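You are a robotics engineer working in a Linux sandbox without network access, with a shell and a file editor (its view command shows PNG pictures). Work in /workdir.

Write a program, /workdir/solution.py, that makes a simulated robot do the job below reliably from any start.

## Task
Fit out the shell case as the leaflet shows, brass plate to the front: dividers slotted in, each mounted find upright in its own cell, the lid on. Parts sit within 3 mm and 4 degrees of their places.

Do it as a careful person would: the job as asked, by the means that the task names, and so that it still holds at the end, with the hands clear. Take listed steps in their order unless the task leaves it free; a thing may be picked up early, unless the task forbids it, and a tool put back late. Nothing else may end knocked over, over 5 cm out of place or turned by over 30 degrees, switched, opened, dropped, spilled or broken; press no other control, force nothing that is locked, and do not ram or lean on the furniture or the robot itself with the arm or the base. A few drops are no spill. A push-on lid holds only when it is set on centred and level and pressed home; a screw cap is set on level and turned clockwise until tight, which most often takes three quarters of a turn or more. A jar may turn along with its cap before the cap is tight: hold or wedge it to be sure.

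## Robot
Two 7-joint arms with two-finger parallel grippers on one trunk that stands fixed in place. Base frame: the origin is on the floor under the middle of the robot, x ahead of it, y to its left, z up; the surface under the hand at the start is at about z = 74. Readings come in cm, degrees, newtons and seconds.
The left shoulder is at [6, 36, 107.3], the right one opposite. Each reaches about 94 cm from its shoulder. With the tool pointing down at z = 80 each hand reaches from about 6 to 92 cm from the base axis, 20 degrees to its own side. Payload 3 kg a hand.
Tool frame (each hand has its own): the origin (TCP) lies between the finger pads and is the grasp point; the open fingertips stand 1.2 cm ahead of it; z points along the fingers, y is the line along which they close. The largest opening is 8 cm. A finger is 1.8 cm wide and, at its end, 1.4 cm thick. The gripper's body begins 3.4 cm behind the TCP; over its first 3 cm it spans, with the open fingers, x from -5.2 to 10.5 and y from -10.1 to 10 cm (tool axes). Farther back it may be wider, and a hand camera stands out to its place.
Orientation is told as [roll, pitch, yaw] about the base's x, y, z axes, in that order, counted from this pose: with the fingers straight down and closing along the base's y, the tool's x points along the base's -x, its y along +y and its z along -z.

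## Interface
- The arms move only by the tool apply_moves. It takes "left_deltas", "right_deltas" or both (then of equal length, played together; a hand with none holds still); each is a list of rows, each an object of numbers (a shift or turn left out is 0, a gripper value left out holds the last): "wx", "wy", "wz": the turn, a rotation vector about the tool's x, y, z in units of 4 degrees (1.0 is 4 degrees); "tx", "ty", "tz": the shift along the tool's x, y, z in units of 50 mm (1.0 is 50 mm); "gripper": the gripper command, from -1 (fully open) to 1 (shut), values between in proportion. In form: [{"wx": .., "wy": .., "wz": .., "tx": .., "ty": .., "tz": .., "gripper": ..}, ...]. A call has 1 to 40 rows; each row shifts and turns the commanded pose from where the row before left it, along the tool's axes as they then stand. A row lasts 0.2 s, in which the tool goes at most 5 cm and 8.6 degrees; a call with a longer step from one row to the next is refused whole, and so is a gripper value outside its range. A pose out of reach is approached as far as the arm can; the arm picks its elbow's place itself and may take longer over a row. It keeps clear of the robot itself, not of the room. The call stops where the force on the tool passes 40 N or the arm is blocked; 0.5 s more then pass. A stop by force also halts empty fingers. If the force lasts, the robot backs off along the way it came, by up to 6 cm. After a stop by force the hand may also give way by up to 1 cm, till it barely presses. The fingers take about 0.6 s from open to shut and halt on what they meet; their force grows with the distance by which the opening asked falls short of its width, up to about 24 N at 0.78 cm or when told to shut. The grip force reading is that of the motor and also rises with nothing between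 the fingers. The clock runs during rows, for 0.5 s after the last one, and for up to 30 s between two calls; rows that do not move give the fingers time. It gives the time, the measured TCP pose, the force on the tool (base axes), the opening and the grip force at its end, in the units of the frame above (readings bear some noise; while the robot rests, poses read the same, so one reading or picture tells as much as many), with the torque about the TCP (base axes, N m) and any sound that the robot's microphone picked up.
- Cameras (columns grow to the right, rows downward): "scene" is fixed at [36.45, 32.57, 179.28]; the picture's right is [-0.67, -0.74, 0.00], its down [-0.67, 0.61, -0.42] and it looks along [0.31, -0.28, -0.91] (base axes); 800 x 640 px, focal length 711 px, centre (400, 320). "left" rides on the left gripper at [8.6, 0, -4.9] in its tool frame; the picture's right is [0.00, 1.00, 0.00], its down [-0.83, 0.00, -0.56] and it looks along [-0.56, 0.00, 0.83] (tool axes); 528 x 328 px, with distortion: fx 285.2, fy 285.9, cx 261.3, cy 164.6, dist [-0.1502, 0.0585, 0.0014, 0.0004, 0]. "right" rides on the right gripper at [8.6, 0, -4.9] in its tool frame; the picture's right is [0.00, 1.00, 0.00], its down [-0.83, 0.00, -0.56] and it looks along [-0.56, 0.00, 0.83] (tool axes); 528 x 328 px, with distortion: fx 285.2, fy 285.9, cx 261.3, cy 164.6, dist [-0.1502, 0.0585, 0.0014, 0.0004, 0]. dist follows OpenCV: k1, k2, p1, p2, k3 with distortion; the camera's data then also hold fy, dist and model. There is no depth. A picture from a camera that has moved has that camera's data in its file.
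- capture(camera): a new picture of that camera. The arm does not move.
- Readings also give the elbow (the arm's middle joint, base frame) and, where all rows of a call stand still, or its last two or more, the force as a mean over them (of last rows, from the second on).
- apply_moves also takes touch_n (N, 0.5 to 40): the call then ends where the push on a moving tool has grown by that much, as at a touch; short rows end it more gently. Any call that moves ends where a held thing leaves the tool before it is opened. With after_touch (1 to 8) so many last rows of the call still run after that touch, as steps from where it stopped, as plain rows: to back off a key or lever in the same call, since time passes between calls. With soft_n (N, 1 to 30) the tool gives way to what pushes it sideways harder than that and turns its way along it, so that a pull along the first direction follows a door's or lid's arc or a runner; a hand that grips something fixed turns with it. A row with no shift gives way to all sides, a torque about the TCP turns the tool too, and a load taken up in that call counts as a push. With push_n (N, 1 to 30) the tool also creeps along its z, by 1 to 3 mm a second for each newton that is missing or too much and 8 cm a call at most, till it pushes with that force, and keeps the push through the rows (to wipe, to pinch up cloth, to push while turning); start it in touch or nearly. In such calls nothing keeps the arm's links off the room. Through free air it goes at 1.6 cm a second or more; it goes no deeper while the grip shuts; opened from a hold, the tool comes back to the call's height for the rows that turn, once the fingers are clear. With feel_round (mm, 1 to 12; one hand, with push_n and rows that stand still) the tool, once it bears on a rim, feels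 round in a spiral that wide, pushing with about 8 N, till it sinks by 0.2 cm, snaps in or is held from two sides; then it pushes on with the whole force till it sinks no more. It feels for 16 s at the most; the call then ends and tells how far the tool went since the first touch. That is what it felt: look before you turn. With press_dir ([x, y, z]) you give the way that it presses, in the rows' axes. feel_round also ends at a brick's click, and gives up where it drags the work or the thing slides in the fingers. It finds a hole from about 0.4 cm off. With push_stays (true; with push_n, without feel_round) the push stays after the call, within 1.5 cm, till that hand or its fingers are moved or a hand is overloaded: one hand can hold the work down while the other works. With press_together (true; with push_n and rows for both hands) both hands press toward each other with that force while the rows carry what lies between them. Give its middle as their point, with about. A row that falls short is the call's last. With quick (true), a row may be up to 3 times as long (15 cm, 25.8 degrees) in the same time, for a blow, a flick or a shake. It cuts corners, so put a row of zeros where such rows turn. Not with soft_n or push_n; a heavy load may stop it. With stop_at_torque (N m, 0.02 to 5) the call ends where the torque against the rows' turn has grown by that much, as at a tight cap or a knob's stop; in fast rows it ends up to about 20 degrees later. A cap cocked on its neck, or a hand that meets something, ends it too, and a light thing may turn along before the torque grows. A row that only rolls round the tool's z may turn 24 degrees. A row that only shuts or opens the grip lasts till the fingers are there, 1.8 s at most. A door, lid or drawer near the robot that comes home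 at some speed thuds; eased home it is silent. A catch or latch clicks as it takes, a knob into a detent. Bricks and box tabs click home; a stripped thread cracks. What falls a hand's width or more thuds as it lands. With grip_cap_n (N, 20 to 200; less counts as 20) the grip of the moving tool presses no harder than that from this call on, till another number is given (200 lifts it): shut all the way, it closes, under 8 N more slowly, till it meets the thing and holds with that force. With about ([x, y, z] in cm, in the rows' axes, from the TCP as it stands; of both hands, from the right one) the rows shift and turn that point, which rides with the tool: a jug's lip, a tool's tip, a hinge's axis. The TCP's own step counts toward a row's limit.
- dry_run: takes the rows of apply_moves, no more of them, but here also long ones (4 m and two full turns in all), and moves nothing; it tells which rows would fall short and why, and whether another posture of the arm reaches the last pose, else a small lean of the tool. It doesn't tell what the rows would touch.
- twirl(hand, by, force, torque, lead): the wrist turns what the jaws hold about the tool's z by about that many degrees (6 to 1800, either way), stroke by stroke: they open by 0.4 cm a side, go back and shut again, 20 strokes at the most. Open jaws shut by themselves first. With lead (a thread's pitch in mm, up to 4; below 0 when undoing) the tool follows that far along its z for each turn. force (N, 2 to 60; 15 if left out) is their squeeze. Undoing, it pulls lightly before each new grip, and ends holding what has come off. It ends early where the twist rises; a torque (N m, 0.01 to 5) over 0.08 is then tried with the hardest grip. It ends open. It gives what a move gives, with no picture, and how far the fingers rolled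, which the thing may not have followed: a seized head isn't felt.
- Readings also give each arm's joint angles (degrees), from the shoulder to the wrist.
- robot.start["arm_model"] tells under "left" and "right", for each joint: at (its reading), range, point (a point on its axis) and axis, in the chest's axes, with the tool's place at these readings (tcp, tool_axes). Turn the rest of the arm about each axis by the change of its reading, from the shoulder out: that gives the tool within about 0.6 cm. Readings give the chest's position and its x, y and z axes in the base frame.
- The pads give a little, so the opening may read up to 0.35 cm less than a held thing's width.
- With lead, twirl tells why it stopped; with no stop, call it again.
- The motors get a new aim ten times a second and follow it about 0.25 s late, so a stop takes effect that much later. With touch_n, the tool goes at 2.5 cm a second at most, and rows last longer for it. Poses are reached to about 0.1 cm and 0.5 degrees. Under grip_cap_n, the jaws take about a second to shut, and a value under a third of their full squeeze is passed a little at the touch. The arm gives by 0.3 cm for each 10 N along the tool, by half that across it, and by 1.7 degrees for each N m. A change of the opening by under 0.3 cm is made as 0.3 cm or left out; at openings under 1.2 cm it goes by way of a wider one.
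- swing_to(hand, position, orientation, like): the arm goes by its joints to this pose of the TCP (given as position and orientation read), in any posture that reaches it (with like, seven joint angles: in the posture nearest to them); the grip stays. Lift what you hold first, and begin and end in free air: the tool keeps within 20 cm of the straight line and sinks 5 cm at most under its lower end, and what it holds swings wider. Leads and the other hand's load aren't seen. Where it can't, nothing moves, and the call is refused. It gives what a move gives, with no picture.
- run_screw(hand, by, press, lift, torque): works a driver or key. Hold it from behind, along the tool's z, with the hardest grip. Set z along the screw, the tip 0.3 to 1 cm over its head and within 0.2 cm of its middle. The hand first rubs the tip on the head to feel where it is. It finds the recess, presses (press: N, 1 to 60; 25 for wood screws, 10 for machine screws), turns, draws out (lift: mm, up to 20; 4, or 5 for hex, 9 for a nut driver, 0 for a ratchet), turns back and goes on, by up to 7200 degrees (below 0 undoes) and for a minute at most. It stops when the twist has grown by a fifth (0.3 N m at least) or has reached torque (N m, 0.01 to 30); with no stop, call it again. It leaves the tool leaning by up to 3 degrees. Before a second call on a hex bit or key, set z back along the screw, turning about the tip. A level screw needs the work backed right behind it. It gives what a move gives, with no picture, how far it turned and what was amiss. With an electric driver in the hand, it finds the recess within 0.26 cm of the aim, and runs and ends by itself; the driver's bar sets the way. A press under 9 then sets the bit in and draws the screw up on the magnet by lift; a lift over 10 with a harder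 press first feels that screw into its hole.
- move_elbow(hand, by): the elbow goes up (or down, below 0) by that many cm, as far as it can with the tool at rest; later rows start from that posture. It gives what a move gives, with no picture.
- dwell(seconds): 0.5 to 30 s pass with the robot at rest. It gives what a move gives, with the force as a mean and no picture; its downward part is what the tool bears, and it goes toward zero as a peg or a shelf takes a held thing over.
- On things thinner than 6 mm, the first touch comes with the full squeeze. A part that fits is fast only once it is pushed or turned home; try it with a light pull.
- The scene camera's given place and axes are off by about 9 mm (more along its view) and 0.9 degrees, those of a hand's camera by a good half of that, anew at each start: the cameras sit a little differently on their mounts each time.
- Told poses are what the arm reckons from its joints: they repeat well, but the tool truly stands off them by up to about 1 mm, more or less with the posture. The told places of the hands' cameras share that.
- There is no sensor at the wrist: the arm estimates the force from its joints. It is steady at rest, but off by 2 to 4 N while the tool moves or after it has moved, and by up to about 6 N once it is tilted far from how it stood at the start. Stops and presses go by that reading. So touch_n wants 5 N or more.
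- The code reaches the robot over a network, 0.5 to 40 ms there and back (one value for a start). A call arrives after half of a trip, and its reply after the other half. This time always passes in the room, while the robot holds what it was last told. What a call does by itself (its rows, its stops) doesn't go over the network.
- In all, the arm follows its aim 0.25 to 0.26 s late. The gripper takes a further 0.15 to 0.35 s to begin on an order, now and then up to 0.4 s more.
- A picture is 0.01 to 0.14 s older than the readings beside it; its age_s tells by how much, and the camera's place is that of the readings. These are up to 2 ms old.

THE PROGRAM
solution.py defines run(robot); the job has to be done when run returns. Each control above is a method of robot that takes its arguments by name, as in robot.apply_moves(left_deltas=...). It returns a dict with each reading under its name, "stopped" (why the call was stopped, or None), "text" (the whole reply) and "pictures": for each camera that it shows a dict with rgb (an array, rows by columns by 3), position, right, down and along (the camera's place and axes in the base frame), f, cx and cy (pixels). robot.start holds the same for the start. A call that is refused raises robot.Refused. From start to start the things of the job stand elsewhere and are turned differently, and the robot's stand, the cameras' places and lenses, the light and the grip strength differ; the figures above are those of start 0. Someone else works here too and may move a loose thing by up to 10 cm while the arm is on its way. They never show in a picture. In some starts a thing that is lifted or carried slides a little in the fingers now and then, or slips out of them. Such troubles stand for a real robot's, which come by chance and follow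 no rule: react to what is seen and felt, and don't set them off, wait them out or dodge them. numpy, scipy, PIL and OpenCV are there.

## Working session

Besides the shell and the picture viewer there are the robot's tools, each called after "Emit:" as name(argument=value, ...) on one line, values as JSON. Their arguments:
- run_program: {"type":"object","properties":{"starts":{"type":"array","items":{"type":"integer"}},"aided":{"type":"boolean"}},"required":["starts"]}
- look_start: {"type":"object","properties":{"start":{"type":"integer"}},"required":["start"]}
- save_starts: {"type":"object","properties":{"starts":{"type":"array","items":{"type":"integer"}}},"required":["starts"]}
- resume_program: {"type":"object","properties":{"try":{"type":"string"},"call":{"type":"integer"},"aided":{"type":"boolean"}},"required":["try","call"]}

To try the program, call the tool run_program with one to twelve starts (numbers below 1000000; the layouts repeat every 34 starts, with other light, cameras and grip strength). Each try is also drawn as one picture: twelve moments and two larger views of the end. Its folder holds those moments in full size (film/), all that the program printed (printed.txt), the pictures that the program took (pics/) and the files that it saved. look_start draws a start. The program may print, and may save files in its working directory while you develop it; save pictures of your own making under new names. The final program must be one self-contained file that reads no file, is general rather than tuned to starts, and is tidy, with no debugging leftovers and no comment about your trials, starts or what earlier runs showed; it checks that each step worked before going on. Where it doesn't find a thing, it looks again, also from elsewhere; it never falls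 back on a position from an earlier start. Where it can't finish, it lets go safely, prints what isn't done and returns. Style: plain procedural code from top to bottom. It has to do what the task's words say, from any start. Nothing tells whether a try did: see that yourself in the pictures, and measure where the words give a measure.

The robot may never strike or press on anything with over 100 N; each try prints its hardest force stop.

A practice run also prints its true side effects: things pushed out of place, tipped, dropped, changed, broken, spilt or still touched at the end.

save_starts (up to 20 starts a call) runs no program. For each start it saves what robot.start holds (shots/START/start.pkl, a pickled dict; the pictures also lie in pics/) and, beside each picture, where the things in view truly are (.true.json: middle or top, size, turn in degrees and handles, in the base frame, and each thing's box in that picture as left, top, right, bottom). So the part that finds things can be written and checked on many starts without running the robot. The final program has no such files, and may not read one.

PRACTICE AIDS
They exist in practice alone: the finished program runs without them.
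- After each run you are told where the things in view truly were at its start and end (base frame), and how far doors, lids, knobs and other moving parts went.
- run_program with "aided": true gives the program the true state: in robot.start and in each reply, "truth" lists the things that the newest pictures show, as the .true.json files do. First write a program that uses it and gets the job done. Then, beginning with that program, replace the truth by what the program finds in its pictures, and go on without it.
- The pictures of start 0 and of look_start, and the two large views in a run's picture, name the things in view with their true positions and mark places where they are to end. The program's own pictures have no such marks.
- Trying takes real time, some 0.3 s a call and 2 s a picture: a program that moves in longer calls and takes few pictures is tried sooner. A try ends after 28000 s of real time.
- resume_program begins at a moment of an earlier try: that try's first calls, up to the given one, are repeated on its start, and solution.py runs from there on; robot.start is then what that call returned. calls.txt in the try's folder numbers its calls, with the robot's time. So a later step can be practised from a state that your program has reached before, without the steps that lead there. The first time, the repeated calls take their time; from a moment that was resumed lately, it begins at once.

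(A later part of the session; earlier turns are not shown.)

```bash
cd /workdir && cat src/i_finds.py
```

```text
# ---------------------------------------------------------------- the finds

def cell_pose(name):
    row, column = divmod(FINDS.index(name), 3)
    return nudged(world["case"], (0, 0, 0, (1 - row) * CELL_PITCH[0], (1 - column) * CELL_PITCH[1], CASE_FLOOR))


def nearest_board(point):
    return min(world["boards"].values(), key=lambda board: beyond_edge(board, BOARD_HALF, point))


def off_board(pose):
    return beyond_edge(nearest_board(pose[:3, 3]), BOARD_HALF, pose[:3, 3])


def resting(pose):
    """How a find lies at this place: on a board, on the table, or leaning on a board's edge."""
    point, board = pose[:3, 3], nearest_board(pose[:3, 3])
    over = off_board(pose)
    if beyond_edge(world["case"], CASE_INSIDE, point) < 0:
        return flat_pose((*point[:2], TABLE + CASE_FLOOR), yaw_of(pose))
    if over < 0 or over > MOUNT_RADIUS:
        return flat_pose((*point[:2], TABLE + BOARD_THICK * (over < 0)), yaw_of(pose))
    downhill = unit(np.array([beyond_edge(board, BOARD_HALF, point + 0.01 * axis) - over for axis in np.eye(3)]))
    slope = np.arctan(BOARD_THICK / (over + 0.95 * MOUNT_RADIUS))
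    return pose_of((*point[:2], TABLE + MOUNT_RADIUS * np.sin(slope)),
                   turned(np.degrees(slope) * np.cross(UP, downhill)) @ turned(UP * yaw_of(pose)))


def measure_find(view, name, pose):
    """A find's pose from a view from above, if it is there."""
    for _ in range(2):
        pose = fit_outline([view], resting(pose), round_outline(name), (0, 0, 0, 1, 1, 0), (12, 8, 6))[0]
        pose, share = fit_find(view, name, pose, find_outline(name))
    print("   measure", name, view["n"], ps(pose), round(share, 2), "off %.1f" % off_board(pose))
    return resting(pose) if share > 0.55 else None


def locate_find(name):
    """Looks at a loose find from above, seeking it first if need be; notes its neighbours too."""
    point = beside_case("right")
    for attempt in range(5):
        if name not in world["finds"] and attempt < 2:
            with suppress(Trouble):
                seek(f"the {name}", nearer_hand(point), point, lambda view: note_finds(view).get(name))
        if name not in world["finds"]:
            retrieve_find(name, point)
        point = world["finds"].pop(name)[:3, 3]
        view = look_from_above(nearer_hand(point), point)
        if name in note_finds(view) and np.linalg.norm((world["finds"][name][:3, 3] - point)[:2]) < 1.5:
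            pose = measure_find(view, name, world["finds"].pop(name))
            if pose is not None:
                world["finds"][name] = pose
                return pose
    raise Trouble(f"the {name} cannot be made out")


def find_hold(yaw, height=FIND_GRIPS[0]):
    return tool_pose(UP * height, yaw)


def ways_into_cell(name, pose):
    """Hands and grips that take a find from a pose straight to its cell, each with its merit."""
    turns = range(0, 360, 72) if name in FIVEFOLD else (0,)
    ways = []
    for hand, turn, yaw in product(SIDE, turns, CELL_YAWS):
        twist = SCALLOP_TWIST * ("scallop" in name and wrapped(yaw, 180) > 0)
        start = nudged(pose, (0, 0, turn - twist, 0, 0, 0))
        pick, place = start @ find_hold(yaw), cell_pose(name) @ find_hold(yaw)
        if min(spare_reach(hand, pick), spare_reach(hand, place)) > 0.7:
            swing = abs(tool_angles(hand, pick)[1] - tool_angles(hand, place)[1])
            ways.append((min(room_round(pick, FIND_GAP, name), 0.8) - swing / 1000 - 0.2 * (twist > 0), hand, start, find_hold(yaw)))
    return sorted(ways, key=lambda way: -way[0])


def ease_into_cell(name, pose):
    """The merit of the best way from a pose to the find's cell; below 0 if there is none."""
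    ways = ways_into_cell(name, pose)
    return ways[0][0] if ways else -1.0


def best_grip(name, pose):
    """The hand and the grip that have the most room round a find."""
    holds = [find_hold(yaw, height) for yaw in range(0, 360, 10) for height in FIND_GRIPS]
    grips = [(min(room_round(pose @ hold, FIND_GAP, name), 0.8) - hold[2, 3] / 2, hand, hold)
             for hand, hold in product(SIDE, holds) if spare_reach(hand, pose @ hold) > 0.7]
    if not grips:
        raise Trouble(f"the {name} is out of reach")
    return max(grips, key=lambda grip: grip[0] + 0.02 * (grip[1] == nearer_hand(pose[:3, 3])))[1:]


def free_spot(name, pose, hand, hold):
    """A clear spot on the board nearest to a find, from which it can go on to its cell."""
    placers = [each for each in SIDE if any(spare_reach(each, cell_pose(name) @ find_hold(yaw)) > 0.7 for yaw in CELL_YAWS)]
    others = np.array([other[:3, 3] for each, other in world["finds"].items() if each != name] + [(0, 0, 0)])
    board = min(world["boards"].values(), key=lambda board: beyond_edge(board, BOARD_HALF, pose[:3, 3])
                + 99 * (beyond_edge(board, BOARD_HALF, world["lid"][:3, 3]) < 0))
    spots = []
    for point in plane_points(nudged(board, (0, 0, 0, -5, 0, BOARD_THICK)), (9.5, 10.5), 0.5).reshape(-1, 3):
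        free = min(np.linalg.norm((others - point)[:, :2], axis=1).min(), beyond_edge(world["case"], CASE_HALF, point) + 1.3)
        onward = any(spare_reach(each, pose_of(point) @ find_hold(bearing(each, point))) > 1.5 for each in placers)
        spots.append((min(free, 6.6) + 2 * (onward and free > 4.8) - 0.01 * np.linalg.norm(point - pose[:3, 3]), point))
    for _, point in sorted(spots, key=lambda spot: -spot[0])[:200]:
        goals = [flat_pose(point, yaw_of(pose) + turn) for turn in sorted(range(-180, 180, 15), key=abs)]
        goals = [goal for goal in goals if spare_reach(hand, goal @ hold) > 0.7 and room_round(goal @ hold, FIND_GAP, name) > 0.35]
        if goals:
            return max(goals, key=lambda goal: min(ease_into_cell(name, goal), 0.5))
    raise Trouble(f"there is no room to set the {name} down")


def grip_find(hand, tool):
    """Comes down along the tool's axis and grips a find's mount; tells whether it did."""
    if move(hand, tool @ pose_of(-2.5 * UP), tool, step=0.5, touch_n=TOUCH):
        settle(hand, tool)
        width = grasp(hand, FIND_SQUEEZE); st(hand, "gripped")
        if FIND_WIDTHS[0] < width < FIND_WIDTHS[1]:
            return True
        set_gap(hand, FIND_GAP)
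    st(hand, "missed %.2f" % apart(tool_now(hand), tool)[0])
    rise(hand, CLEAR)
    return False


def take_find(hand, pose, hold):
    """Grips a find and lifts it; gives the tool's pose on it, or None if it was not where it had been."""
    set_gap(hand, FIND_GAP)
    travel(hand, pose @ pose_of(UP * 3.0) @ hold)
    view = look(hand)
    seen, share, _ = fit_outline([view], pose, mount_outline, (0, 0, 0, 0.3, 0.3, 0), (14, 8, 4, 3))
    print("   hover", view["n"], ps(inverse(pose) @ seen), round(share, 2))
    if share < 0.35 or apart(seen, pose)[0] > 0.5 or not grip_find(hand, seen @ hold):
        return None
    grip = inverse(tool_now(hand)) @ seen
    grip[1, 3] = 0
    rise(hand, FIND_CARRY)
    return inverse(grip)


def set_find_down(hand, hold, spots, height=FIND_CARRY):
    """Sets the held find on the first of the spots where nothing lies under it."""
    for spot in spots:
        rise(hand, height)
        travel(hand, at_height(spot @ hold, height), height, step=3)
        move(hand, shifted(spot @ hold, -0.2 * UP), step=0.3, touch_n=TOUCH)
        st(hand, "set down")
        if (tool_now(hand) - spot @ hold)[2, 3] < 0.7:
            break
    set_gap(hand, FIND_GAP)
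    rise(hand, CLEAR)
    return spot


def locate_stray_find(name, point):
    """The pose of the middle of a find's mount, however it rests; the search begins at a point."""
    def seen_round(place):
        target = np.array([*place[:2], TABLE + 2])
        hand = nearer_hand(target)
        views = [look_from_afar(hand, target, 22, bearing(hand, target) / 3 + yaw, lean)
                 for yaw, lean in ((0, 30), (-60, -6), (0, -14), (60, -6))]
        note_finds(views[0])
        others = [pose for each, pose in world["finds"].items() if each != name] + [cell_pose(each) for each in world["placed"]]
        views = [dict(view, screens=obstacles()) for view in views]
        T = truths(name); world["tag"] = name; print("STRAY", name, views[0]["n"], "lean 0", target[:2], T and (T[0]["centre"], T[0]["tilt"]))
        return spot_stray_find(views, name, target, [carried(pose, UP * MOUNT_HEIGHT / 2) for pose in others])

    for place, least in [(point, 1.0)] + [(place, 1.2) for place in table_places(point)]:
        score, middle = seen_round(place)
        if score > 0.9 and np.linalg.norm((middle[:3, 3] - place)[:2]) > 5:
            score, middle = seen_round(middle[:3, 3])
        if score > least:
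            return middle
    raise Trouble(f"the {name} is nowhere to be seen")


def ways_for_stray(name, middle):
    """Hands and tool poses that grip a mount across, from the shell's side or from the other; the best first."""
    ways = []
    for yaw, lean, roll, depth in product(range(0, 360, 15), (-18, 0, 18, 35, 50), (-12, 0, 12), (0.35, 0.6)):
        tool = nudged(tool_pose(middle[:3, 3], yaw, lean), (roll, 0, 0, 0, 0, 0)) @ pose_of(UP * (depth - FINGERTIP))
        across, skew, along = middle[:3, 2] @ tool[:3, :3]
        slant = np.degrees(np.arctan2(across, -along))
        hands = [hand for hand in SIDE if spare_reach(hand, tool) > 0.7]
        if hands and abs(skew) < 0.55 and abs(wrapped(slant, 180)) < 42:
            room = min(room_round(tool @ pose_of(-back * UP), FIND_GAP, name) for back in (0, 2))
            merit = min(room, 0.4) + 0.6 * (depth - abs(skew)) - (abs(wrapped(slant, 180)) + abs(lean) + abs(roll)) / 400
            grip = tool_pose(UP * MOUNT_HEIGHT / 2, 0, slant) @ pose_of(UP * (depth - FINGERTIP))
            ways += [(merit + 0.01 * (hand == nearer_hand(tool[:3, 3])), hand, tool, grip) for hand in hands if room > 0]
    return sorted(ways, key=lambda way: -way[0])


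def turn_find_over(giver, grip):
    """Passes a find that is held from below to the other hand, which gets it from the shell's side."""
    meeting = pose_of(HANDOVER, turned((90 * SIDE[giver], 0, 0)) @ turned(UP * 180))
    takes = meeting @ find_hold(-90 * SIDE[giver])
    if not any(hand_over(giver, meeting @ grip, takes, FIND_SQUEEZE, FIND_WIDTHS) for _ in range(2)):
        raise Trouble("an overturned find cannot be handed over")
    return OTHER[giver]


def retrieve_find(name, point):
    """Sets a find that was lost near a point upright on a board, unless it lies so there or in its cell."""
    for attempt in range(8):
        middle = locate_stray_find(name, point)
        point = middle[:3, 3]
        pose = world["finds"][name] = resting(pose_of(point))
        flat = tilt_of(middle) < 22 and point[2] - pose[2, 3] < MOUNT_HEIGHT / 2 + 0.25
        if flat and (off_board(pose) < -0.7 or apart(pose, cell_pose(name))[0] < 2.5):
            return
        ways = ways_for_stray(name, middle); print("   ways", len(ways), [float(round(way[0], 2)) for way in ways[:4]])
        if not ways:
            break
        _, hand, tool, grip = ways[attempt // 2 * 3 % len(ways)]; print("   way", hand, ps(tool @ pose_of((0, 0, 0), TOOL_DOWN)), "slant %.0f" % tilt_of(grip @ pose_of((0, 0, 0), TOOL_DOWN)))
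        set_gap(hand, FIND_GAP)
        travel(hand, tool @ pose_of(-3.5 * UP), CLEAR + 2)
        try:
            if grip_find(hand, tool):
                rise(hand, CLEAR, step=0.5)
                hand = turn_find_over(hand, grip) if grip[2, 2] > 0 else hand
                point = set_find_down(hand, find_hold(0), [free_spot(name, pose, hand, find_hold(0))], CLEAR)[:3, 3]
        except Slipped as slip:
            point = slip.args[0][:3, 3]
    raise Trouble(f"the {name} lies where the fingers cannot take it")


def lower_into_cell(hand, name, hold):
    """Lets the held find down as far as the fingers fit into its cell, and lets it go."""
    hover_over_case(hand, lambda: cell_pose(name) @ hold, FIND_CARRY, lambda tool: []); pt(name)
    tips = TIPS_IN_MIDDLE if name == FINDS[4] else TIPS_AT_WALL
    goal = at_height(cell_pose(name) @ hold, TABLE + CASE_FLOOR + tips + FINGERTIP)
    above = at_height(goal, TABLE + CASE_HEIGHT + FINGERTIP + 0.2)
    move(hand, above, step=0.5, touch_n=TOUCH)
    settle(hand, above)
    ok = creep(hand, goal, step=0.4)
    settle(hand, goal, 0.04, 2)
    print("   in cell", ok, ps(hold @ inverse(goal) @ tool_now(hand) @ inverse(hold)), reading(hand, "wrist_force"), reading(hand, "finger_gap"))
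    set_gap(hand, max(reading(hand, "finger_gap") + 0.2, 3.86))
    rise(hand, FIND_CARRY, step=0.4)


def find_in_cell(view, name):
    """A find's pose in its cell, if the view shows it there; its mount is lost in the shade."""
    cell = cell_pose(name)
    points = plane_points(shifted(cell, UP * RIM_HEIGHT), (3.8, 4.2), 0.06)
    colours = top_view(view, points)[0]
    view = dict(view, image=view["image"] * max(CELL_LIGHT / np.median(colours.max(-1)), 1))
    likeness = (np.log(colours.max(-1) + 4) if name in PALE else
                -10 * np.linalg.norm(tints(colours) - FIND_LOOKS[name][:3], axis=-1))

    def rim(x, y):
        beyond = beyond_rim(name, x + 1j * y)
        return [evenly(np.abs(beyond + 0.2) < 0.17) - evenly(np.abs(beyond - 0.12) < 0.09)]

    scores, _ = pattern_scores(likeness, 0.06, 2.3, rim, range(0, 360, 6))
    scores[beyond_edge(cell, (1.2, 1.6), points) > 0] = -np.inf
    pose = flat_pose((*points.reshape(-1, 3)[scores.argmax(), :2], cell[2, 3]), yaw_of(cell))
    pose, share = fit_find(view, name, pose, shell_outline(name))
    print("   CELL", name, view.get("n"), ps(inverse(cell) @ pose), "score %.2f share %.2f" % (scores.max(), share))
    return flat_pose((*pose[:2, 3], cell[2, 3]), yaw_of(pose)) if share > 0.5 else None


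def see_in_cell(hand, name):
    """The pose of a find in its cell, or None if neither camera shows it there."""
    for camera in (hand, OTHER[hand]):
        view = look_from_above(camera, cell_pose(name)[:3, 3])
        if not check_case(view, least=0.78):
            see_case(camera)
            view = look_from_above(camera, cell_pose(name)[:3, 3])
            check_case(view)
        pose = find_in_cell(view, name); pt(name)
        if pose is not None:
            return pose
    return None


def slide_fingers(hand, goal):
    """Brings pressing fingers to the goal's place and yaw, at the height that they press at."""
    for gain in (1.0, 0.7, 0.7, 0.7):
        now = tool_now(hand)
        shift, turn = (goal - now)[:3, 3] * (1, 1, 0), wrapped(tool_angles(hand, goal)[1] - tool_angles(hand, now)[1])
        if np.linalg.norm(shift) < 0.03 and abs(turn) < 0.3:
            return
        aim = shifted(world["aim"][hand], gain * shift) @ flat_pose((0, 0, 0), -gain * turn)
        if not move(hand, aim, step=0.06, rest=2, touch_n=JAM):
            return


def room_in_cell(name, spot):
    """How far the shut fingers at a spot may move before they come too near a side of the find's cell."""
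    tips, at_rim = (carried(spot, list(product((-FINGER_HALF, FINGER_HALF), (-half, half), (0,))))
                    for half in (FINGER_THICK, FINGER_THICK + 0.2 * ("whelk" in name)))
    return -max(*beyond_edge(cell_pose(name), CELL_HALF, tips), *beyond_edge(world["case"], CASE_INSIDE, at_rim)) - 0.12


def spots_beside_whelk(pose):
    """The tall whelk would tip under the fingers, so they bear on its mount; gives merits and spots."""
    spots = []
    for side, angle, along in product((-1, 1), range(-12, 49, 6), np.linspace(-1.2, 1.2, 7)):
        beside = flat_pose((0, 0, 0), side * angle)
        out = (shell_corners("beige whelk") @ beside[:3, 0] * side).max() + FINGER_HALF + 0.17
        spots.append((along / 10 - abs(angle) / 100, pose @ beside @ pose_of((side * out, along, 0))))
    return spots


def spots_behind(name, pose, shift):
    """Spots behind the top of a find from which the fingers drive it along a shift, with their merits."""
    spots = []
    for angle, less in product(range(-60, 61, 6), np.arange(0, 0.9, 0.1)):
        way = turned(UP * angle) @ unit(shift) @ pose[:3, :3]
        back = FINGER_HALF + 0.7 - 0.3 * way[0] * (name.split()[-1] in HINGE) - less
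        spots.append((np.cos(np.radians(angle)) - 2 * less, pose @ flat_pose(-back * way, heading(way))))
    return spots


def press_on_find(name, spot):
    """Presses the shut fingertips on a find at a spot; gives the hand and whether they bear on it."""
    pose_over = [spot @ tool_pose(UP * (CASE_DEPTH + FINGERTIP + 0.3), yaw) for yaw in (0, 180)]
    hand, over = max(product(SIDE, pose_over), key=lambda way: spare_reach(*way))
    travel(hand, shifted(over, UP))
    set_gap(hand, 0)
    move(hand, over, step=0.3, touch_n=TOUCH)
    settle(hand, over)
    floor = spot[2, 3] + FINGERTIP
    if creep(hand, at_height(over, floor + SHELL_TOP), 0.5):
        move(hand, at_height(world["aim"][hand], floor + MOUNT_HEIGHT - 0.5), step=0.1, touch_n=TOUCH)
    print("   press", hand, ps(inverse(cell_pose(name)) @ spot), "tips %.2f" % (tool_now(hand)[2, 3] - floor))
    bears = tool_now(hand)[2, 3] - floor < (MOUNT_HEIGHT + 0.3 if "whelk" in name else SHELL_TOP - 0.1)
    if bears:
        move(hand, shifted(world["aim"][hand], -0.3 * UP), step=0.15)
    return hand, bears


def push_find(name, pose, shift):
    """Slides a find in its cell; gives the hand that did it."""
    def merit(entry):
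        value, spot = entry
        return value + 20 * min(room_in_cell(name, spot), 0) + 2 * min(room_in_cell(name, shifted(spot, shift)), 0)

    _, spot = max(spots_beside_whelk(pose) if "whelk" in name else spots_behind(name, pose, shift), key=merit)
    shift = shift + unit(shift) * min(room_in_cell(name, shifted(spot, shift)), 0)
    hand, bears = press_on_find(name, spot)
    if bears:
        slide_fingers(hand, shifted(tool_now(hand), shift))
    return hand


def twist_find(name, pose, turn):
    """Turns a find while sliding it in circles, which frees it from the felt's hold; gives the hand."""
    def room(spot):
        return min(room_in_cell(name, pose @ flat_pose((0, 0, 0), part * turn) @ inverse(pose) @ spot) for part in (0, 0.5, 1))

    spots = spots_beside_whelk(pose) if "whelk" in name else [(0, pose)]
    _, spot = max(spots, key=lambda entry: entry[0] + 3 * min(room(entry[1]), 0.4))
    radius, count = np.clip(room(spot), 0.1, 0.4), 12 * int(np.ceil(abs(turn) / 4))
    hand, bears = press_on_find(name, spot)
    aim, pressed = (inverse(pose) @ each for each in (world["aim"][hand], tool_now(hand)))
    way = [pose @ flat_pose(turned(UP * 30 * k)[:, 0] * radius * min(k / 3, (count - k) / 3, 1), turn * k / count) @ aim
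           for k in range(1, count + 1)]
    if bears and move(hand, *way, rest=2, touch_n=JAM):
        slide_fingers(hand, pose @ flat_pose((0, 0, 0), turn) @ pressed)
    return hand


def find_error(name, pose):
    """The shift and the turn that would take a find to its place."""
    turn = yaw_of(inverse(pose) @ cell_pose(name))
    return (cell_pose(name) - pose)[:3, 3], wrapped(turn, 72 if name in FIVEFOLD else 360)


def true_up_find(hand, name):
    """Pushes and twists a find in its cell till it sits right; False if it is not in its cell.

    What the find lags behind the fingers is added the next time.
    """
    shift_lag, turn_lag = -0.08, 0.0
    pose = see_in_cell(hand, name)
    for attempt in range(24):
        if pose is None:
            return False
        shift, turn = find_error(name, pose)
        most_off, most_turn = np.add(FIND_OFF, np.multiply(FIND_OFF_LATER, min(attempt / 6, 1)))
        if np.linalg.norm(shift) < most_off and abs(turn) < most_turn:
            return True
        twisting = abs(turn) >= most_turn and np.linalg.norm(shift) < 0.4
        if twisting:
            hand = twist_find(name, pose, np.clip(turn + np.sign(turn) * turn_lag, -30, 30))
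        else:
            hand = push_find(name, pose, shift + unit(shift) * shift_lag)
        print("   preload", (world["aim"][hand] - tool_now(hand))[:3, 3], reading(hand, "wrist_force"))
        move(hand, shifted(world["aim"][hand], 0.8 * UP), step=0.15)
        pose = see_in_cell(hand, name)
        if pose is not None: print("RES", name, "twist" if twisting else "push", "lag %.2f %.1f wanted" % (shift_lag, turn_lag), shift[:2], "%.1f left" % turn, find_error(name, pose)[0][:2], "%.1f" % find_error(name, pose)[1])
        if pose is not None and twisting:
            turn_lag = np.clip(turn_lag + find_error(name, pose)[1] * np.sign(turn), 0, 6)
        elif pose is not None:
            shift_lag = np.clip(shift_lag + find_error(name, pose)[0] @ unit(shift), -0.12, 0.35)
    print(f"The {name} may sit a little off its place.")
    return pose is not None


def relay_find(name, pose):
    hand, hold = best_grip(name, pose)
    goal = free_spot(name, pose, hand, hold)
    print("relay", name, hand, ps(goal))
    try:
        hold = take_find(hand, pose, hold)
        if hold is not None:
            world["finds"][name] = set_find_down(hand, hold, [goal, pose])
    except Slipped as slip:
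        retrieve_find(name, slip.args[0][:3, 3])


def tidy_finds():
    """Sets the finds that hang over a board's edge, or lie off it, flat on the board."""
    for name in FINDS:
        for attempt in range(3):
            if name in world["finds"] and off_board(world["finds"][name]) < -1.2:
                break
            pose = locate_find(name)
            if off_board(pose) < -0.7:
                break
            if attempt < 2:
                relay_find(name, pose)
            else:
                retrieve_find(name, pose[:3, 3])


def carry_find(name, pose):
    """Takes a find to its cell and notes where it was left; gives the hand that did it."""
    merit, hand, start, hold = ways_into_cell(name, pose)[0]
    print("place", name, hand, "merit %.2f" % merit, "yaw %.0f" % yaw_of(hold @ pose_of((0, 0, 0), TOOL_DOWN)))
    try:
        hold = take_find(hand, start, hold)
        if hold is not None:
            lower_into_cell(hand, name, hold)
            world["finds"][name] = cell_pose(name)
    except Slipped as slip:
        set_gap(hand, 3.9)
        rise(hand, CLEAR)
        world["finds"][name], point = cell_pose(name), slip.args[0][:3, 3]
        if beyond_edge(cell_pose(name), CELL_HALF, point) > 1 or see_in_cell(hand, name) is None:
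            retrieve_find(name, point)
    return hand


def place_find(name, may_wait=False):
    """Puts a find into its cell; one that has to be set down and gripped anew may wait for more room."""
    for _ in range(8):
        pose = locate_find(name)
        hand = nearer_hand(pose[:3, 3])
        if apart(pose, cell_pose(name))[0] > 2.5:
            if off_board(pose) > -0.5:
                retrieve_find(name, pose[:3, 3])
            elif ease_into_cell(name, pose) >= (0.3 if may_wait else 0.1):
                hand = carry_find(name, pose)
            elif may_wait:
                return
            else:
                relay_find(name, pose)
        if apart(world["finds"][name], cell_pose(name))[0] < 2.5 and true_up_find(hand, name):
            del world["finds"][name]
            world["placed"].append(name)
            return
    raise Trouble(f"the {name} is not in its cell")


def place_finds():
    """Fills the cells, those nearest to the finds' board first."""
    board = nearest_board(np.mean([pose[:3, 3] for pose in world["finds"].values()], 0))
    names = sorted(FINDS, key=lambda name: beyond_edge(board, BOARD_HALF, cell_pose(name)[:3, 3]) // 3)
    for may_wait, name in product((True, True, False), names):
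        if name not in world["placed"]:
            place_find(name, may_wait)
```

```bash
cd /workdir && cat src/f_survey.py src/k_main.py
```

```text
# ---------------------------------------------------------------- searching the table

WORK_MIDDLE, WORK_HALF = (70.0, 0.0), (30.0, 66.0)


def table_map(view, height, grain):
    """The work area at this height as seen from above: points, colours, and what is in sight."""
    points = plane_points(flat_pose((*WORK_MIDDLE, height)), WORK_HALF, grain)
    return (points, *top_view(view, points))


def is_teal(colours):
    red, green, blue = np.moveaxis(tints(colours), -1, 0)
    return (blue - red > 0.05) & (green - red > 0.05) & (np.abs(blue - green) < 0.09)


def brassiness(colours):
    return np.exp(-((tints(colours) - BRASS) ** 2).sum(-1) / 0.035 ** 2)


def pattern_scores(values, grain, half, patterns, yaws):
    """For each point of a map, how well it matches all patterns of (x, y) at best, and at which yaw."""
    local = plane_points(np.eye(4), (half, half), grain)
    best, best_yaw = np.full(values.shape, -np.inf), np.zeros(values.shape)
    for yaw in yaws:
        x, y, _ = np.moveaxis(local @ turned(UP * yaw), -1, 0)
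        score = np.min([cv2.filter2D(values.astype(np.float32), -1, pattern.astype(np.float32),
                                     borderType=cv2.BORDER_CONSTANT) for pattern in patterns(x, y)], 0)
        best_yaw[score > best], best = yaw, np.maximum(score, best)
    return best, best_yaw


def evenly(mask):
    return mask / mask.sum()


def peaks(scores, points, least, spacing, count):
    """Indices of the highest scores that lie apart from each other."""
    scores, found = scores.copy(), []
    while len(found) < count and scores.max() > least:
        found.append(np.unravel_index(scores.argmax(), scores.shape))
        scores[np.linalg.norm(points - points[found[-1]], axis=-1) < spacing] = -np.inf
    return found


def frame_pattern(x, y):
    beyond = np.maximum(np.abs(x) - CASE_HALF[0], np.abs(y) - CASE_HALF[1])
    return [evenly((beyond < 0.2) & (beyond > -1.8)) - evenly((beyond < -4) | ((beyond > 1.5) & (beyond < 2.5)))]


def spot_knob(view, lid, within):
    """The lid's pose moved level to where the view shows its knob, and how much like brass that looks."""
    knob = flat_pose(carried(lid, UP * (KNOB_TOP - 0.7)))
    points = plane_points(knob, (within + 2, within + 2), 0.15)
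    colours, seen = top_view(view, points)
    scores = ndimage.gaussian_filter(brassiness(colours) * seen, 0.4 / 0.15)
    scores[beyond_edge(knob, (within, within), points) > 0] = -1
    return shifted(lid, points.reshape(-1, 3)[scores.argmax()] - knob[:3, 3]), scores.max()


def spot_frames(view):
    """Rough poses, but for quarter turns, of the teal frames in a view: "case", and "lid" with its knob."""
    points, colours, seen = table_map(view, TABLE + 2.3, 0.4)
    scores, yaws = pattern_scores(is_teal(colours) & seen, 0.4, 19, frame_pattern, range(-90, 90, 3))
    frames = {}
    for index in peaks(scores, points, 0.45, 15, 2):
        pose = flat_pose((*points[index][:2], TABLE), wrapped(yaws[index], 90))
        frames.setdefault("lid" if spot_knob(view, at_height(pose, TABLE + BOARD_THICK), 4)[1] > 0.4 else "case", pose)
    return frames


def spot_finds(view):
    """Rough poses of the finds that a view shows, by name."""
    points, colours, seen = table_map(view, TABLE + 2.2, 0.2)
    plain = seen & ~is_teal(colours)
    if plain.sum() < 100:
        return {}
    value = colours.max(-1)
    level = np.percentile(value[plain], 60)
    dark = np.clip((0.57 - value / level) / 0.15, 0, 1) * plain
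    radius = np.linalg.norm(plane_points(np.eye(4), (3.2, 3.2), 0.2), axis=-1)

    def mean(values, inner, outer):
        return cv2.filter2D(values.astype(np.float32), -1, evenly((radius >= inner) & (radius < outer)))

    shell = mean(colours * (1.02 - dark)[..., None], 0, 1) / mean(1.02 - dark, 0, 1)[..., None]
    looks = np.dstack([tints(shell), shell.max(-1) / level, mean(dark, 1.1, 2.1), mean(dark, 2.6, 3.1)])
    misses = [(looks - FIND_LOOKS[name]) / LOOKS_SPREAD / (1.7 if "glass" in name else 1) for name in FINDS]
    likeness = np.dstack([-np.minimum(miss ** 2, LOOKS_MOST).sum(-1) for miss in misses])
    likeness[mean(seen, 0, 1.7) < 0.95] = -99
    likeness[likeness < likeness.max(-1, keepdims=True) - 3] = -99
    found = {}
    for name, scores in zip(FINDS, np.moveaxis(likeness, -1, 0)):
        for index in peaks(scores, points, -13, 3, 3):
            pose = flat_pose((*points[index][:2], TABLE + BOARD_THICK))
            width = pixels_for(view, pose, 1.2)
            pose, share, _ = fit_outline([view], pose, round_outline(name), (0, 0, 0, 1, 1, 0),
                                         (width, width / 2, width / 4 + 2), slack=width / (3 if "scallop" in name else 6))
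            score = scores[np.linalg.norm((points - pose[:3, 3])[..., :2], axis=-1) < 0.35].max(initial=-99)
            view.setdefault("dbg", []).append((name, pose, share, score, 0)); view["looks"] = looks, points
            if share + score / 50 > 0.55:
                found[name] = pose
                break
    return found


def pixels_for(view, pose, length):
    return length * view["focal"][0] / np.linalg.norm(pose[:3, 3] - view["pose"][:3, 3])


def greyness(colours, warmest):
    return np.clip((warmest - warmth(colours)) / 0.04, 0, 1) * (warmth(colours) > 0)


def divider_patterns(kind):
    def patterns(x, y):
        beyond = np.abs(y) - DIVIDER_LENGTH[kind] / 2
        line, ends = (np.abs(x) < 0.35) & (beyond < 0), (np.abs(x) < 0.35) & (np.abs(beyond - 1.2) < 0.9)
        return [evenly(line) - 0.7 * evenly((beyond < 0) & (np.abs(x - side) < 0.3)) - 0.3 * evenly(ends)
                for side in (-2.4, 2.4)]
    return patterns


def spot_dividers(view, kind, hand):
    """Poses of the dividers of a kind that stand upright on a hand's side of the case, the nearest first."""
    points, colours, seen = table_map(view, TABLE + 2.4, 0.25)
    grey = np.where(seen, greyness(colours, 0.125) - 0.5, 0)
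    matches = {each: pattern_scores(grey, 0.25, 14, divider_patterns(each), np.arange(-90, 90, 2.0))
               for each in DIVIDER_LENGTH}
    scores, yaws = matches[kind]
    best = np.max([match[0] for match in matches.values()], 0)
    tried, found = [], []
    for index in peaks(best, points, 0.75, 3.5, 14):
        pose = flat_pose((*points[index][:2], TABLE + BOARD_THICK), yaws[index])
        if any(abs((inverse(other) @ pose)[0, 3]) < 2.5 and apart(other, pose)[0] < 15 for other in tried):
            continue
        tried.append(pose)
        width = pixels_for(view, pose, 1.2)
        pose, share, _ = fit_outline([view], pose, divider_outline(kind), (0, 0, 2, 1, 1, 0), (width, width / 2, 3, 2), slack=2.2)
        if scores[index] == best[index] and share > 0.65 and SIDE[hand] * (pose - world["case"])[1, 3] > CASE_HALF[1]:
            found.append(pose)
    return sorted(found, key=lambda pose: pose[0, 3])


def grey_view(view, grey_boxes, screens):
    """The view bright where it shows a divider's grey, and blind to the boxes round other grey things."""
    red, green, blue = np.moveaxis(tints(cv2.GaussianBlur(view["image"], (0, 0), 0.7)), -1, 0)
    grey = np.min([(0.1 - red + blue) / 0.02, (red - blue) / 0.02, (0.028 - green + (red + blue) / 2) / 0.008], 0)
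    mask = open_pixels(view).copy()
    for pose, half in grey_boxes:
        pixels = project(view, carried(pose, np.array(list(product((-1, 1), repeat=3))) * np.add(half, 0.12)))
        cv2.fillConvexPoly(mask, cv2.convexHull(pixels.round().astype(np.int32)), 0)
    return dict(view, image=np.dstack([50 + 50 * np.clip(grey, -1, 1)] * 3), open=mask, screens=screens)


def grey_votes(views, points):
    """For a grid of points, how many of the grey views show grey there and how many something else."""
    votes = np.zeros((2, *points.shape[:2]))
    for view in views:
        colours, seen = top_view(view, points)
        seen &= ~hidden(points.reshape(-1, 3), view["pose"][:3, 3], view["screens"]).reshape(seen.shape)
        votes += seen * np.array([colours[..., 0] / 100, 1 - colours[..., 0] / 100])
    return votes


def grey_bars(views, kind, point):
    """Rough poses of the middles of grey bars, as long as a divider, that the grey views show near a point."""
    ground, heights = plane_points(flat_pose((*point[:2], TABLE)), (21, 21), 0.3), np.arange(0.2, 8, 0.4)
    votes = np.array([grey_votes(views, ground + UP * height) for height in heights])
    grey = np.clip(votes[:, 0] / 2 - 2 * votes[:, 1], 0, 1.5)
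    scores, yaws = pattern_scores(np.minimum(grey.max(0), 1) ** 2, 0.3, 13.5, divider_patterns(kind), np.arange(-90, 90, 2.0))
    bars = []
    for index in peaks(scores, ground, 0.25, 3, 3):
        pose = flat_pose(ground[index], yaws[index])
        across, along, _ = np.moveaxis(carried(inverse(pose), ground), -1, 0)
        level, *cell = np.nonzero((grey > 0.7) & (np.abs(across) < 1.5) & (np.abs(along) < DIVIDER_LENGTH[kind] / 2))
        if len(level) > 50:
            slope, height = np.polyfit(along[tuple(cell)], heights[level], 1)
            bars.append(nudged(pose, (np.degrees(np.arctan(slope)), 0, 0, np.median(across[tuple(cell)]), 0, height)))
    return bars


def notch_contrast(views, kind, pose):
    """How much the places where a divider has its notches differ from its face beside them."""
    aside, height = NOTCHES[kind]
    contrast = 0.0
    for view, side in product(views, (-1, 1)):
        eye = unit(carried(inverse(pose), view["pose"][:3, 3]))
        face = pose @ pose_of((np.sign(eye[0]) * DIVIDER_THICK / 2, side * aside, height), turned((90, 0, 0)) @ turned((0, 90, 0)))
        colours, seen = top_view(view, plane_points(face, (1.2, 0.3), 0.1))
        line = np.log(colours + 4).mean(0)
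        contrast += seen.all() * abs(eye[0]) * np.linalg.norm(line - np.median(line, 0), axis=1)[8:-8].max()
    return contrast


def fit_grey_slab(greys, half, guess, spread, widths):
    """Fits a box to the grey views; gives how well it then explains them, and the pose of its middle."""
    middle, share, _ = fit_outline(greys, guess, lambda eye: slab_outline(eye, half), spread, widths)
    grey, other = grey_votes(greys, plane_points(nudged(middle, (0, 90, 0, 0, 0, 0)), half[:0:-1] - 0.2, 0.2)).mean((1, 2))
    print("   bar", ps(guess), ps(middle), "share %.2f grey %.2f other %.2f" % (share, grey, other))
    return share * min(grey, 1) + (grey - 3 * other) / 3, middle


def spot_loose_divider(views, slot, point):
    """The pose of a divider that sits in a slot, or stands, lies or leans near a point, if the views show one."""
    kind = slot[0]
    seated, half = divider_box(kind, slot_pose(slot))
    greys = [grey_view(view, grey_things(), obstacles()) for view in views]
    fits = [fit_grey_slab(greys, half, nudged(bar, (0, roll, 0, 0, 0, 0)), (2, 12, 2, 1, 1, 1), (12, 8, 5, 3, 2))
            for bar in grey_bars(greys, kind, point) for roll in range(0, 180, 30)]
    score, seated = fit_grey_slab(greys, half, seated, (0.1, 0.3, 0.1, 0.05, 0.1, 0.05), (3, 2))
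    print("   slot %.2f" % score, "best %.2f" % max([fit[0] for fit in fits], default=0))
    if score > 1:
        fits = [fit for fit in fits if apart(fit[1], seated)[0] < 3] + [(score + 0.2, seated)]
    score, middle = max(fits, key=lambda fit: fit[0], default=(0, seated))
    poses = [nudged(middle, (0, flip, 0, 0, 0, 0)) @ pose_of(-UP * half[2]) for flip in (0, 180)]
    print("   score %.2f" % score, ["%.2f" % notch_contrast(views, kind, pose) for pose in poses])
    return max(poses, key=lambda pose: notch_contrast(views, kind, pose) + 4 * pose[2, 2]) if score > 0.8 else None


def find_view(view, name):
    """The view with how much each pixel looks like a mount, like a mount or this shell, and like this shell."""
    colours, shell_tints = cv2.GaussianBlur(view["image"], (0, 0), 0.9), FIND_LOOKS[name][:3]
    red, green, blue = np.moveaxis(tints(colours), -1, 0)
    mount = np.min([(red - 1.7 * green + 0.7 * blue - 0.005) / 0.012, (red - green - 0.02) / 0.012,
                    (0.2 - red + blue) / 0.02, (green - blue + 0.02) / 0.02, (110 - colours.max(-1)) / 15], 0)
    shell = (0.035 + 0.3 * np.ptp(shell_tints) - np.linalg.norm(tints(colours) - shell_tints, axis=-1)) / 0.02
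    likeness = np.clip(np.dstack([mount, np.maximum(mount, shell), shell]), -1, 1)
    likeness[is_teal(colours)] = -0.2
    return dict(view, image=np.float32(likeness * open_pixels(view)[..., None]))


def find_likeness(views, name, middle):
    """How well the find views bear out a find with its mount's middle at this pose; about 0.7 where they do."""
    turns = np.exp(2.4j * np.arange(96))
    radii = MOUNT_RADIUS * np.sqrt(np.linspace(0.005, 0.995, 96))
    covered = beyond_rim(name, np.outer(radii, turns)) < 0
    outward = np.c_[turns.real, turns.imag, np.zeros(96)]
    level, face = radii[:, None] * outward, MOUNT_HEIGHT / 2
    surfaces = [(level - face * UP, -UP, 0),
                (MOUNT_RADIUS * outward + np.outer(np.linspace(-face, face, 96), UP), 1.25 * outward, 0),
                (level + np.outer(face + covered.mean(1) * (0.9 - radii / 3), UP), UP, 1 * covered.any(1) + covered.all(1))]
    total = 0.0
    for view, (points, normals, channel) in product(views, surfaces):
        facing = (unit(carried(inverse(middle), view["pose"][:3, 3]) - points) * normals).sum(-1)
        total += np.mean(np.maximum(facing, 0) * top_view(view, carried(middle, points)[None])[0][0, np.arange(96), channel])
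    return total / len(views)


def spot_stray_find(views, name, point, others):
    """How surely the views show a find near a point, however it rests, and the pose of its mount's middle.

    others are the places of the other finds.
    """
    finds = [find_view(view, name) for view in views]
    points = np.vstack([plane_points(flat_pose((*point[:2], TABLE + height)), (15, 15), 0.4) for height in np.arange(0.7, 6.5, 0.4)])
    scores = np.zeros(points.shape[:2])
    for view in finds:
        near, round_about = (cv2.blur(np.maximum(view["image"], 0), (size, size)) for size in (37, 85))
        scores += np.sqrt(top_view(dict(view, image=(near - round_about).max(-1).clip(0)), points)[0]) / len(views)
    for other in others:
        scores[np.linalg.norm(points - other, axis=-1) < 2] = 0
    fits = []
    for index, (tilt, yaw) in product(peaks(scores, points, 0.25, 3, 6), [(0, 0), *product((35, 75), range(0, 360, 60))]):
        guess = flat_pose(points[index], yaw) @ pose_of(turn=turned((tilt, 0, 0)))
        middle, share, _ = fit_outline(views, guess, loose_mount_outline, (10, 10, 0, 1, 1, 1), (14, 8, 5, 3, 2))
        if all(np.linalg.norm(middle[:3, 3] - other) > 1.2 for other in others):
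            fits += [(share + find_likeness(finds, name, each), each) for each in (middle, nudged(middle, (180, 0, 0, 0, 0, 0)))]
    score, middle = max(fits, key=lambda fit: fit[0], default=(0, None))
    world["fits"] = fits; print("   stray", name, views[0].get("n"), "%.2f" % score, middle is None or "%s tilt %.0f" % (middle[:3, 3], tilt_of(middle)))
    return score, middle


# ---------------------------------------------------------------- the job

def look_round():
    """Finds the case, the boards, the lid and the finds, and calibrates both hand cameras."""
    for hand in SIDE:
        park(hand)
    frames = spot_frames(look("scene"))
    world["case"] = frames.get("case", flat_pose((*WORK_MIDDLE, TABLE)))
    world["lid"] = frames.get("lid")
    match_arms({hand: calibrate(hand) for hand in SIDE})
    for hand in SIDE:
        survey(hand)
    if len(world["stock"]) < len(DIVIDER_LENGTH):
        raise Trouble("the dividers are not where their boards are")
    if world["lid"] is None:
        world["lid"] = seek("the lid", "left", beside_case("left"), lid_in)


def draw_work_near():
    distance = min(world["case"][0, 3] - CASE_WORKS_AT, MOST_PULL)
    if distance > 1:
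        slide_case(-distance)
    for kind in DIVIDER_LENGTH:
        draw_board_near(kind)


def put_case_back():
    if world["drawn"]["case"] > MAY_STAY + 0.3:
        slide_case(world["drawn"]["case"] - MAY_STAY + 0.2)


def put_work_back():
    put_case_back()
    for hand in [*SIDE] * 3:
        if world["drawn"][hand] > MAY_STAY / 2:
            slide_board(hand, world["drawn"][hand])


def check_finds():
    for name in FINDS:
        if not true_up_find(nearer_hand(cell_pose(name)[:3, 3]), name):
            world["placed"].remove(name)
            place_find(name)


def do_job():
    look_round(); mark("looked")
    tidy_finds(); mark("tidied")
    draw_work_near(); mark("drawn")
    for slot in SLOTS:
        slot_divider(slot)
    mark("slotted")
    place_finds(); mark("placed")
    put_case_back()
    check_finds(); mark("checked")
    put_lid_on(); mark("shut")


def let_go():
    """Sets down whatever a hand still holds, and clears both hands away."""
    if world["holding"] is not None:
        with suppress(Slipped):
            put_back(world["holding"])
    for hand in SIDE:
        rise(hand, CLEAR + 4)
    for hand in SIDE:
        park(hand)


def undone():
    return ([f"a {slot[0]} divider" for slot in SLOTS if slot not in world["slotted"]]
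            + [f"the {name}" for name in FINDS if name not in world["placed"]] + ["the lid"] * (not world["shut"]))


def run(robot):
    cameras = ("scene", *SIDE)
    world.update(robot=robot, reply=robot.start, holding=None, boards={}, stock={}, finds={},
                 taken={kind: 0 for kind in DIVIDER_LENGTH}, loose={kind: [] for kind in DIVIDER_LENGTH},
                 slotted=[], placed=[], shut=False, drawn={"case": 0.0, "left": 0.0, "right": 0.0},
                 mount={camera: np.zeros(6) for camera in cameras}, skew={camera: np.eye(4) for camera in cameras},
                 offset={hand: np.eye(4) for hand in SIDE}, gains={camera: np.ones(3, np.float32) for camera in cameras})
    world["aim"] = {hand: tool_now(hand) for hand in SIDE}
    for stage in (do_job, put_work_back):
        try:
            stage()
        except (Trouble, robot.Refused) as trouble:
            print(f"Stopped: {trouble}. Not fitted: {', '.join(undone()) or 'nothing'}.")
        let_go()
```

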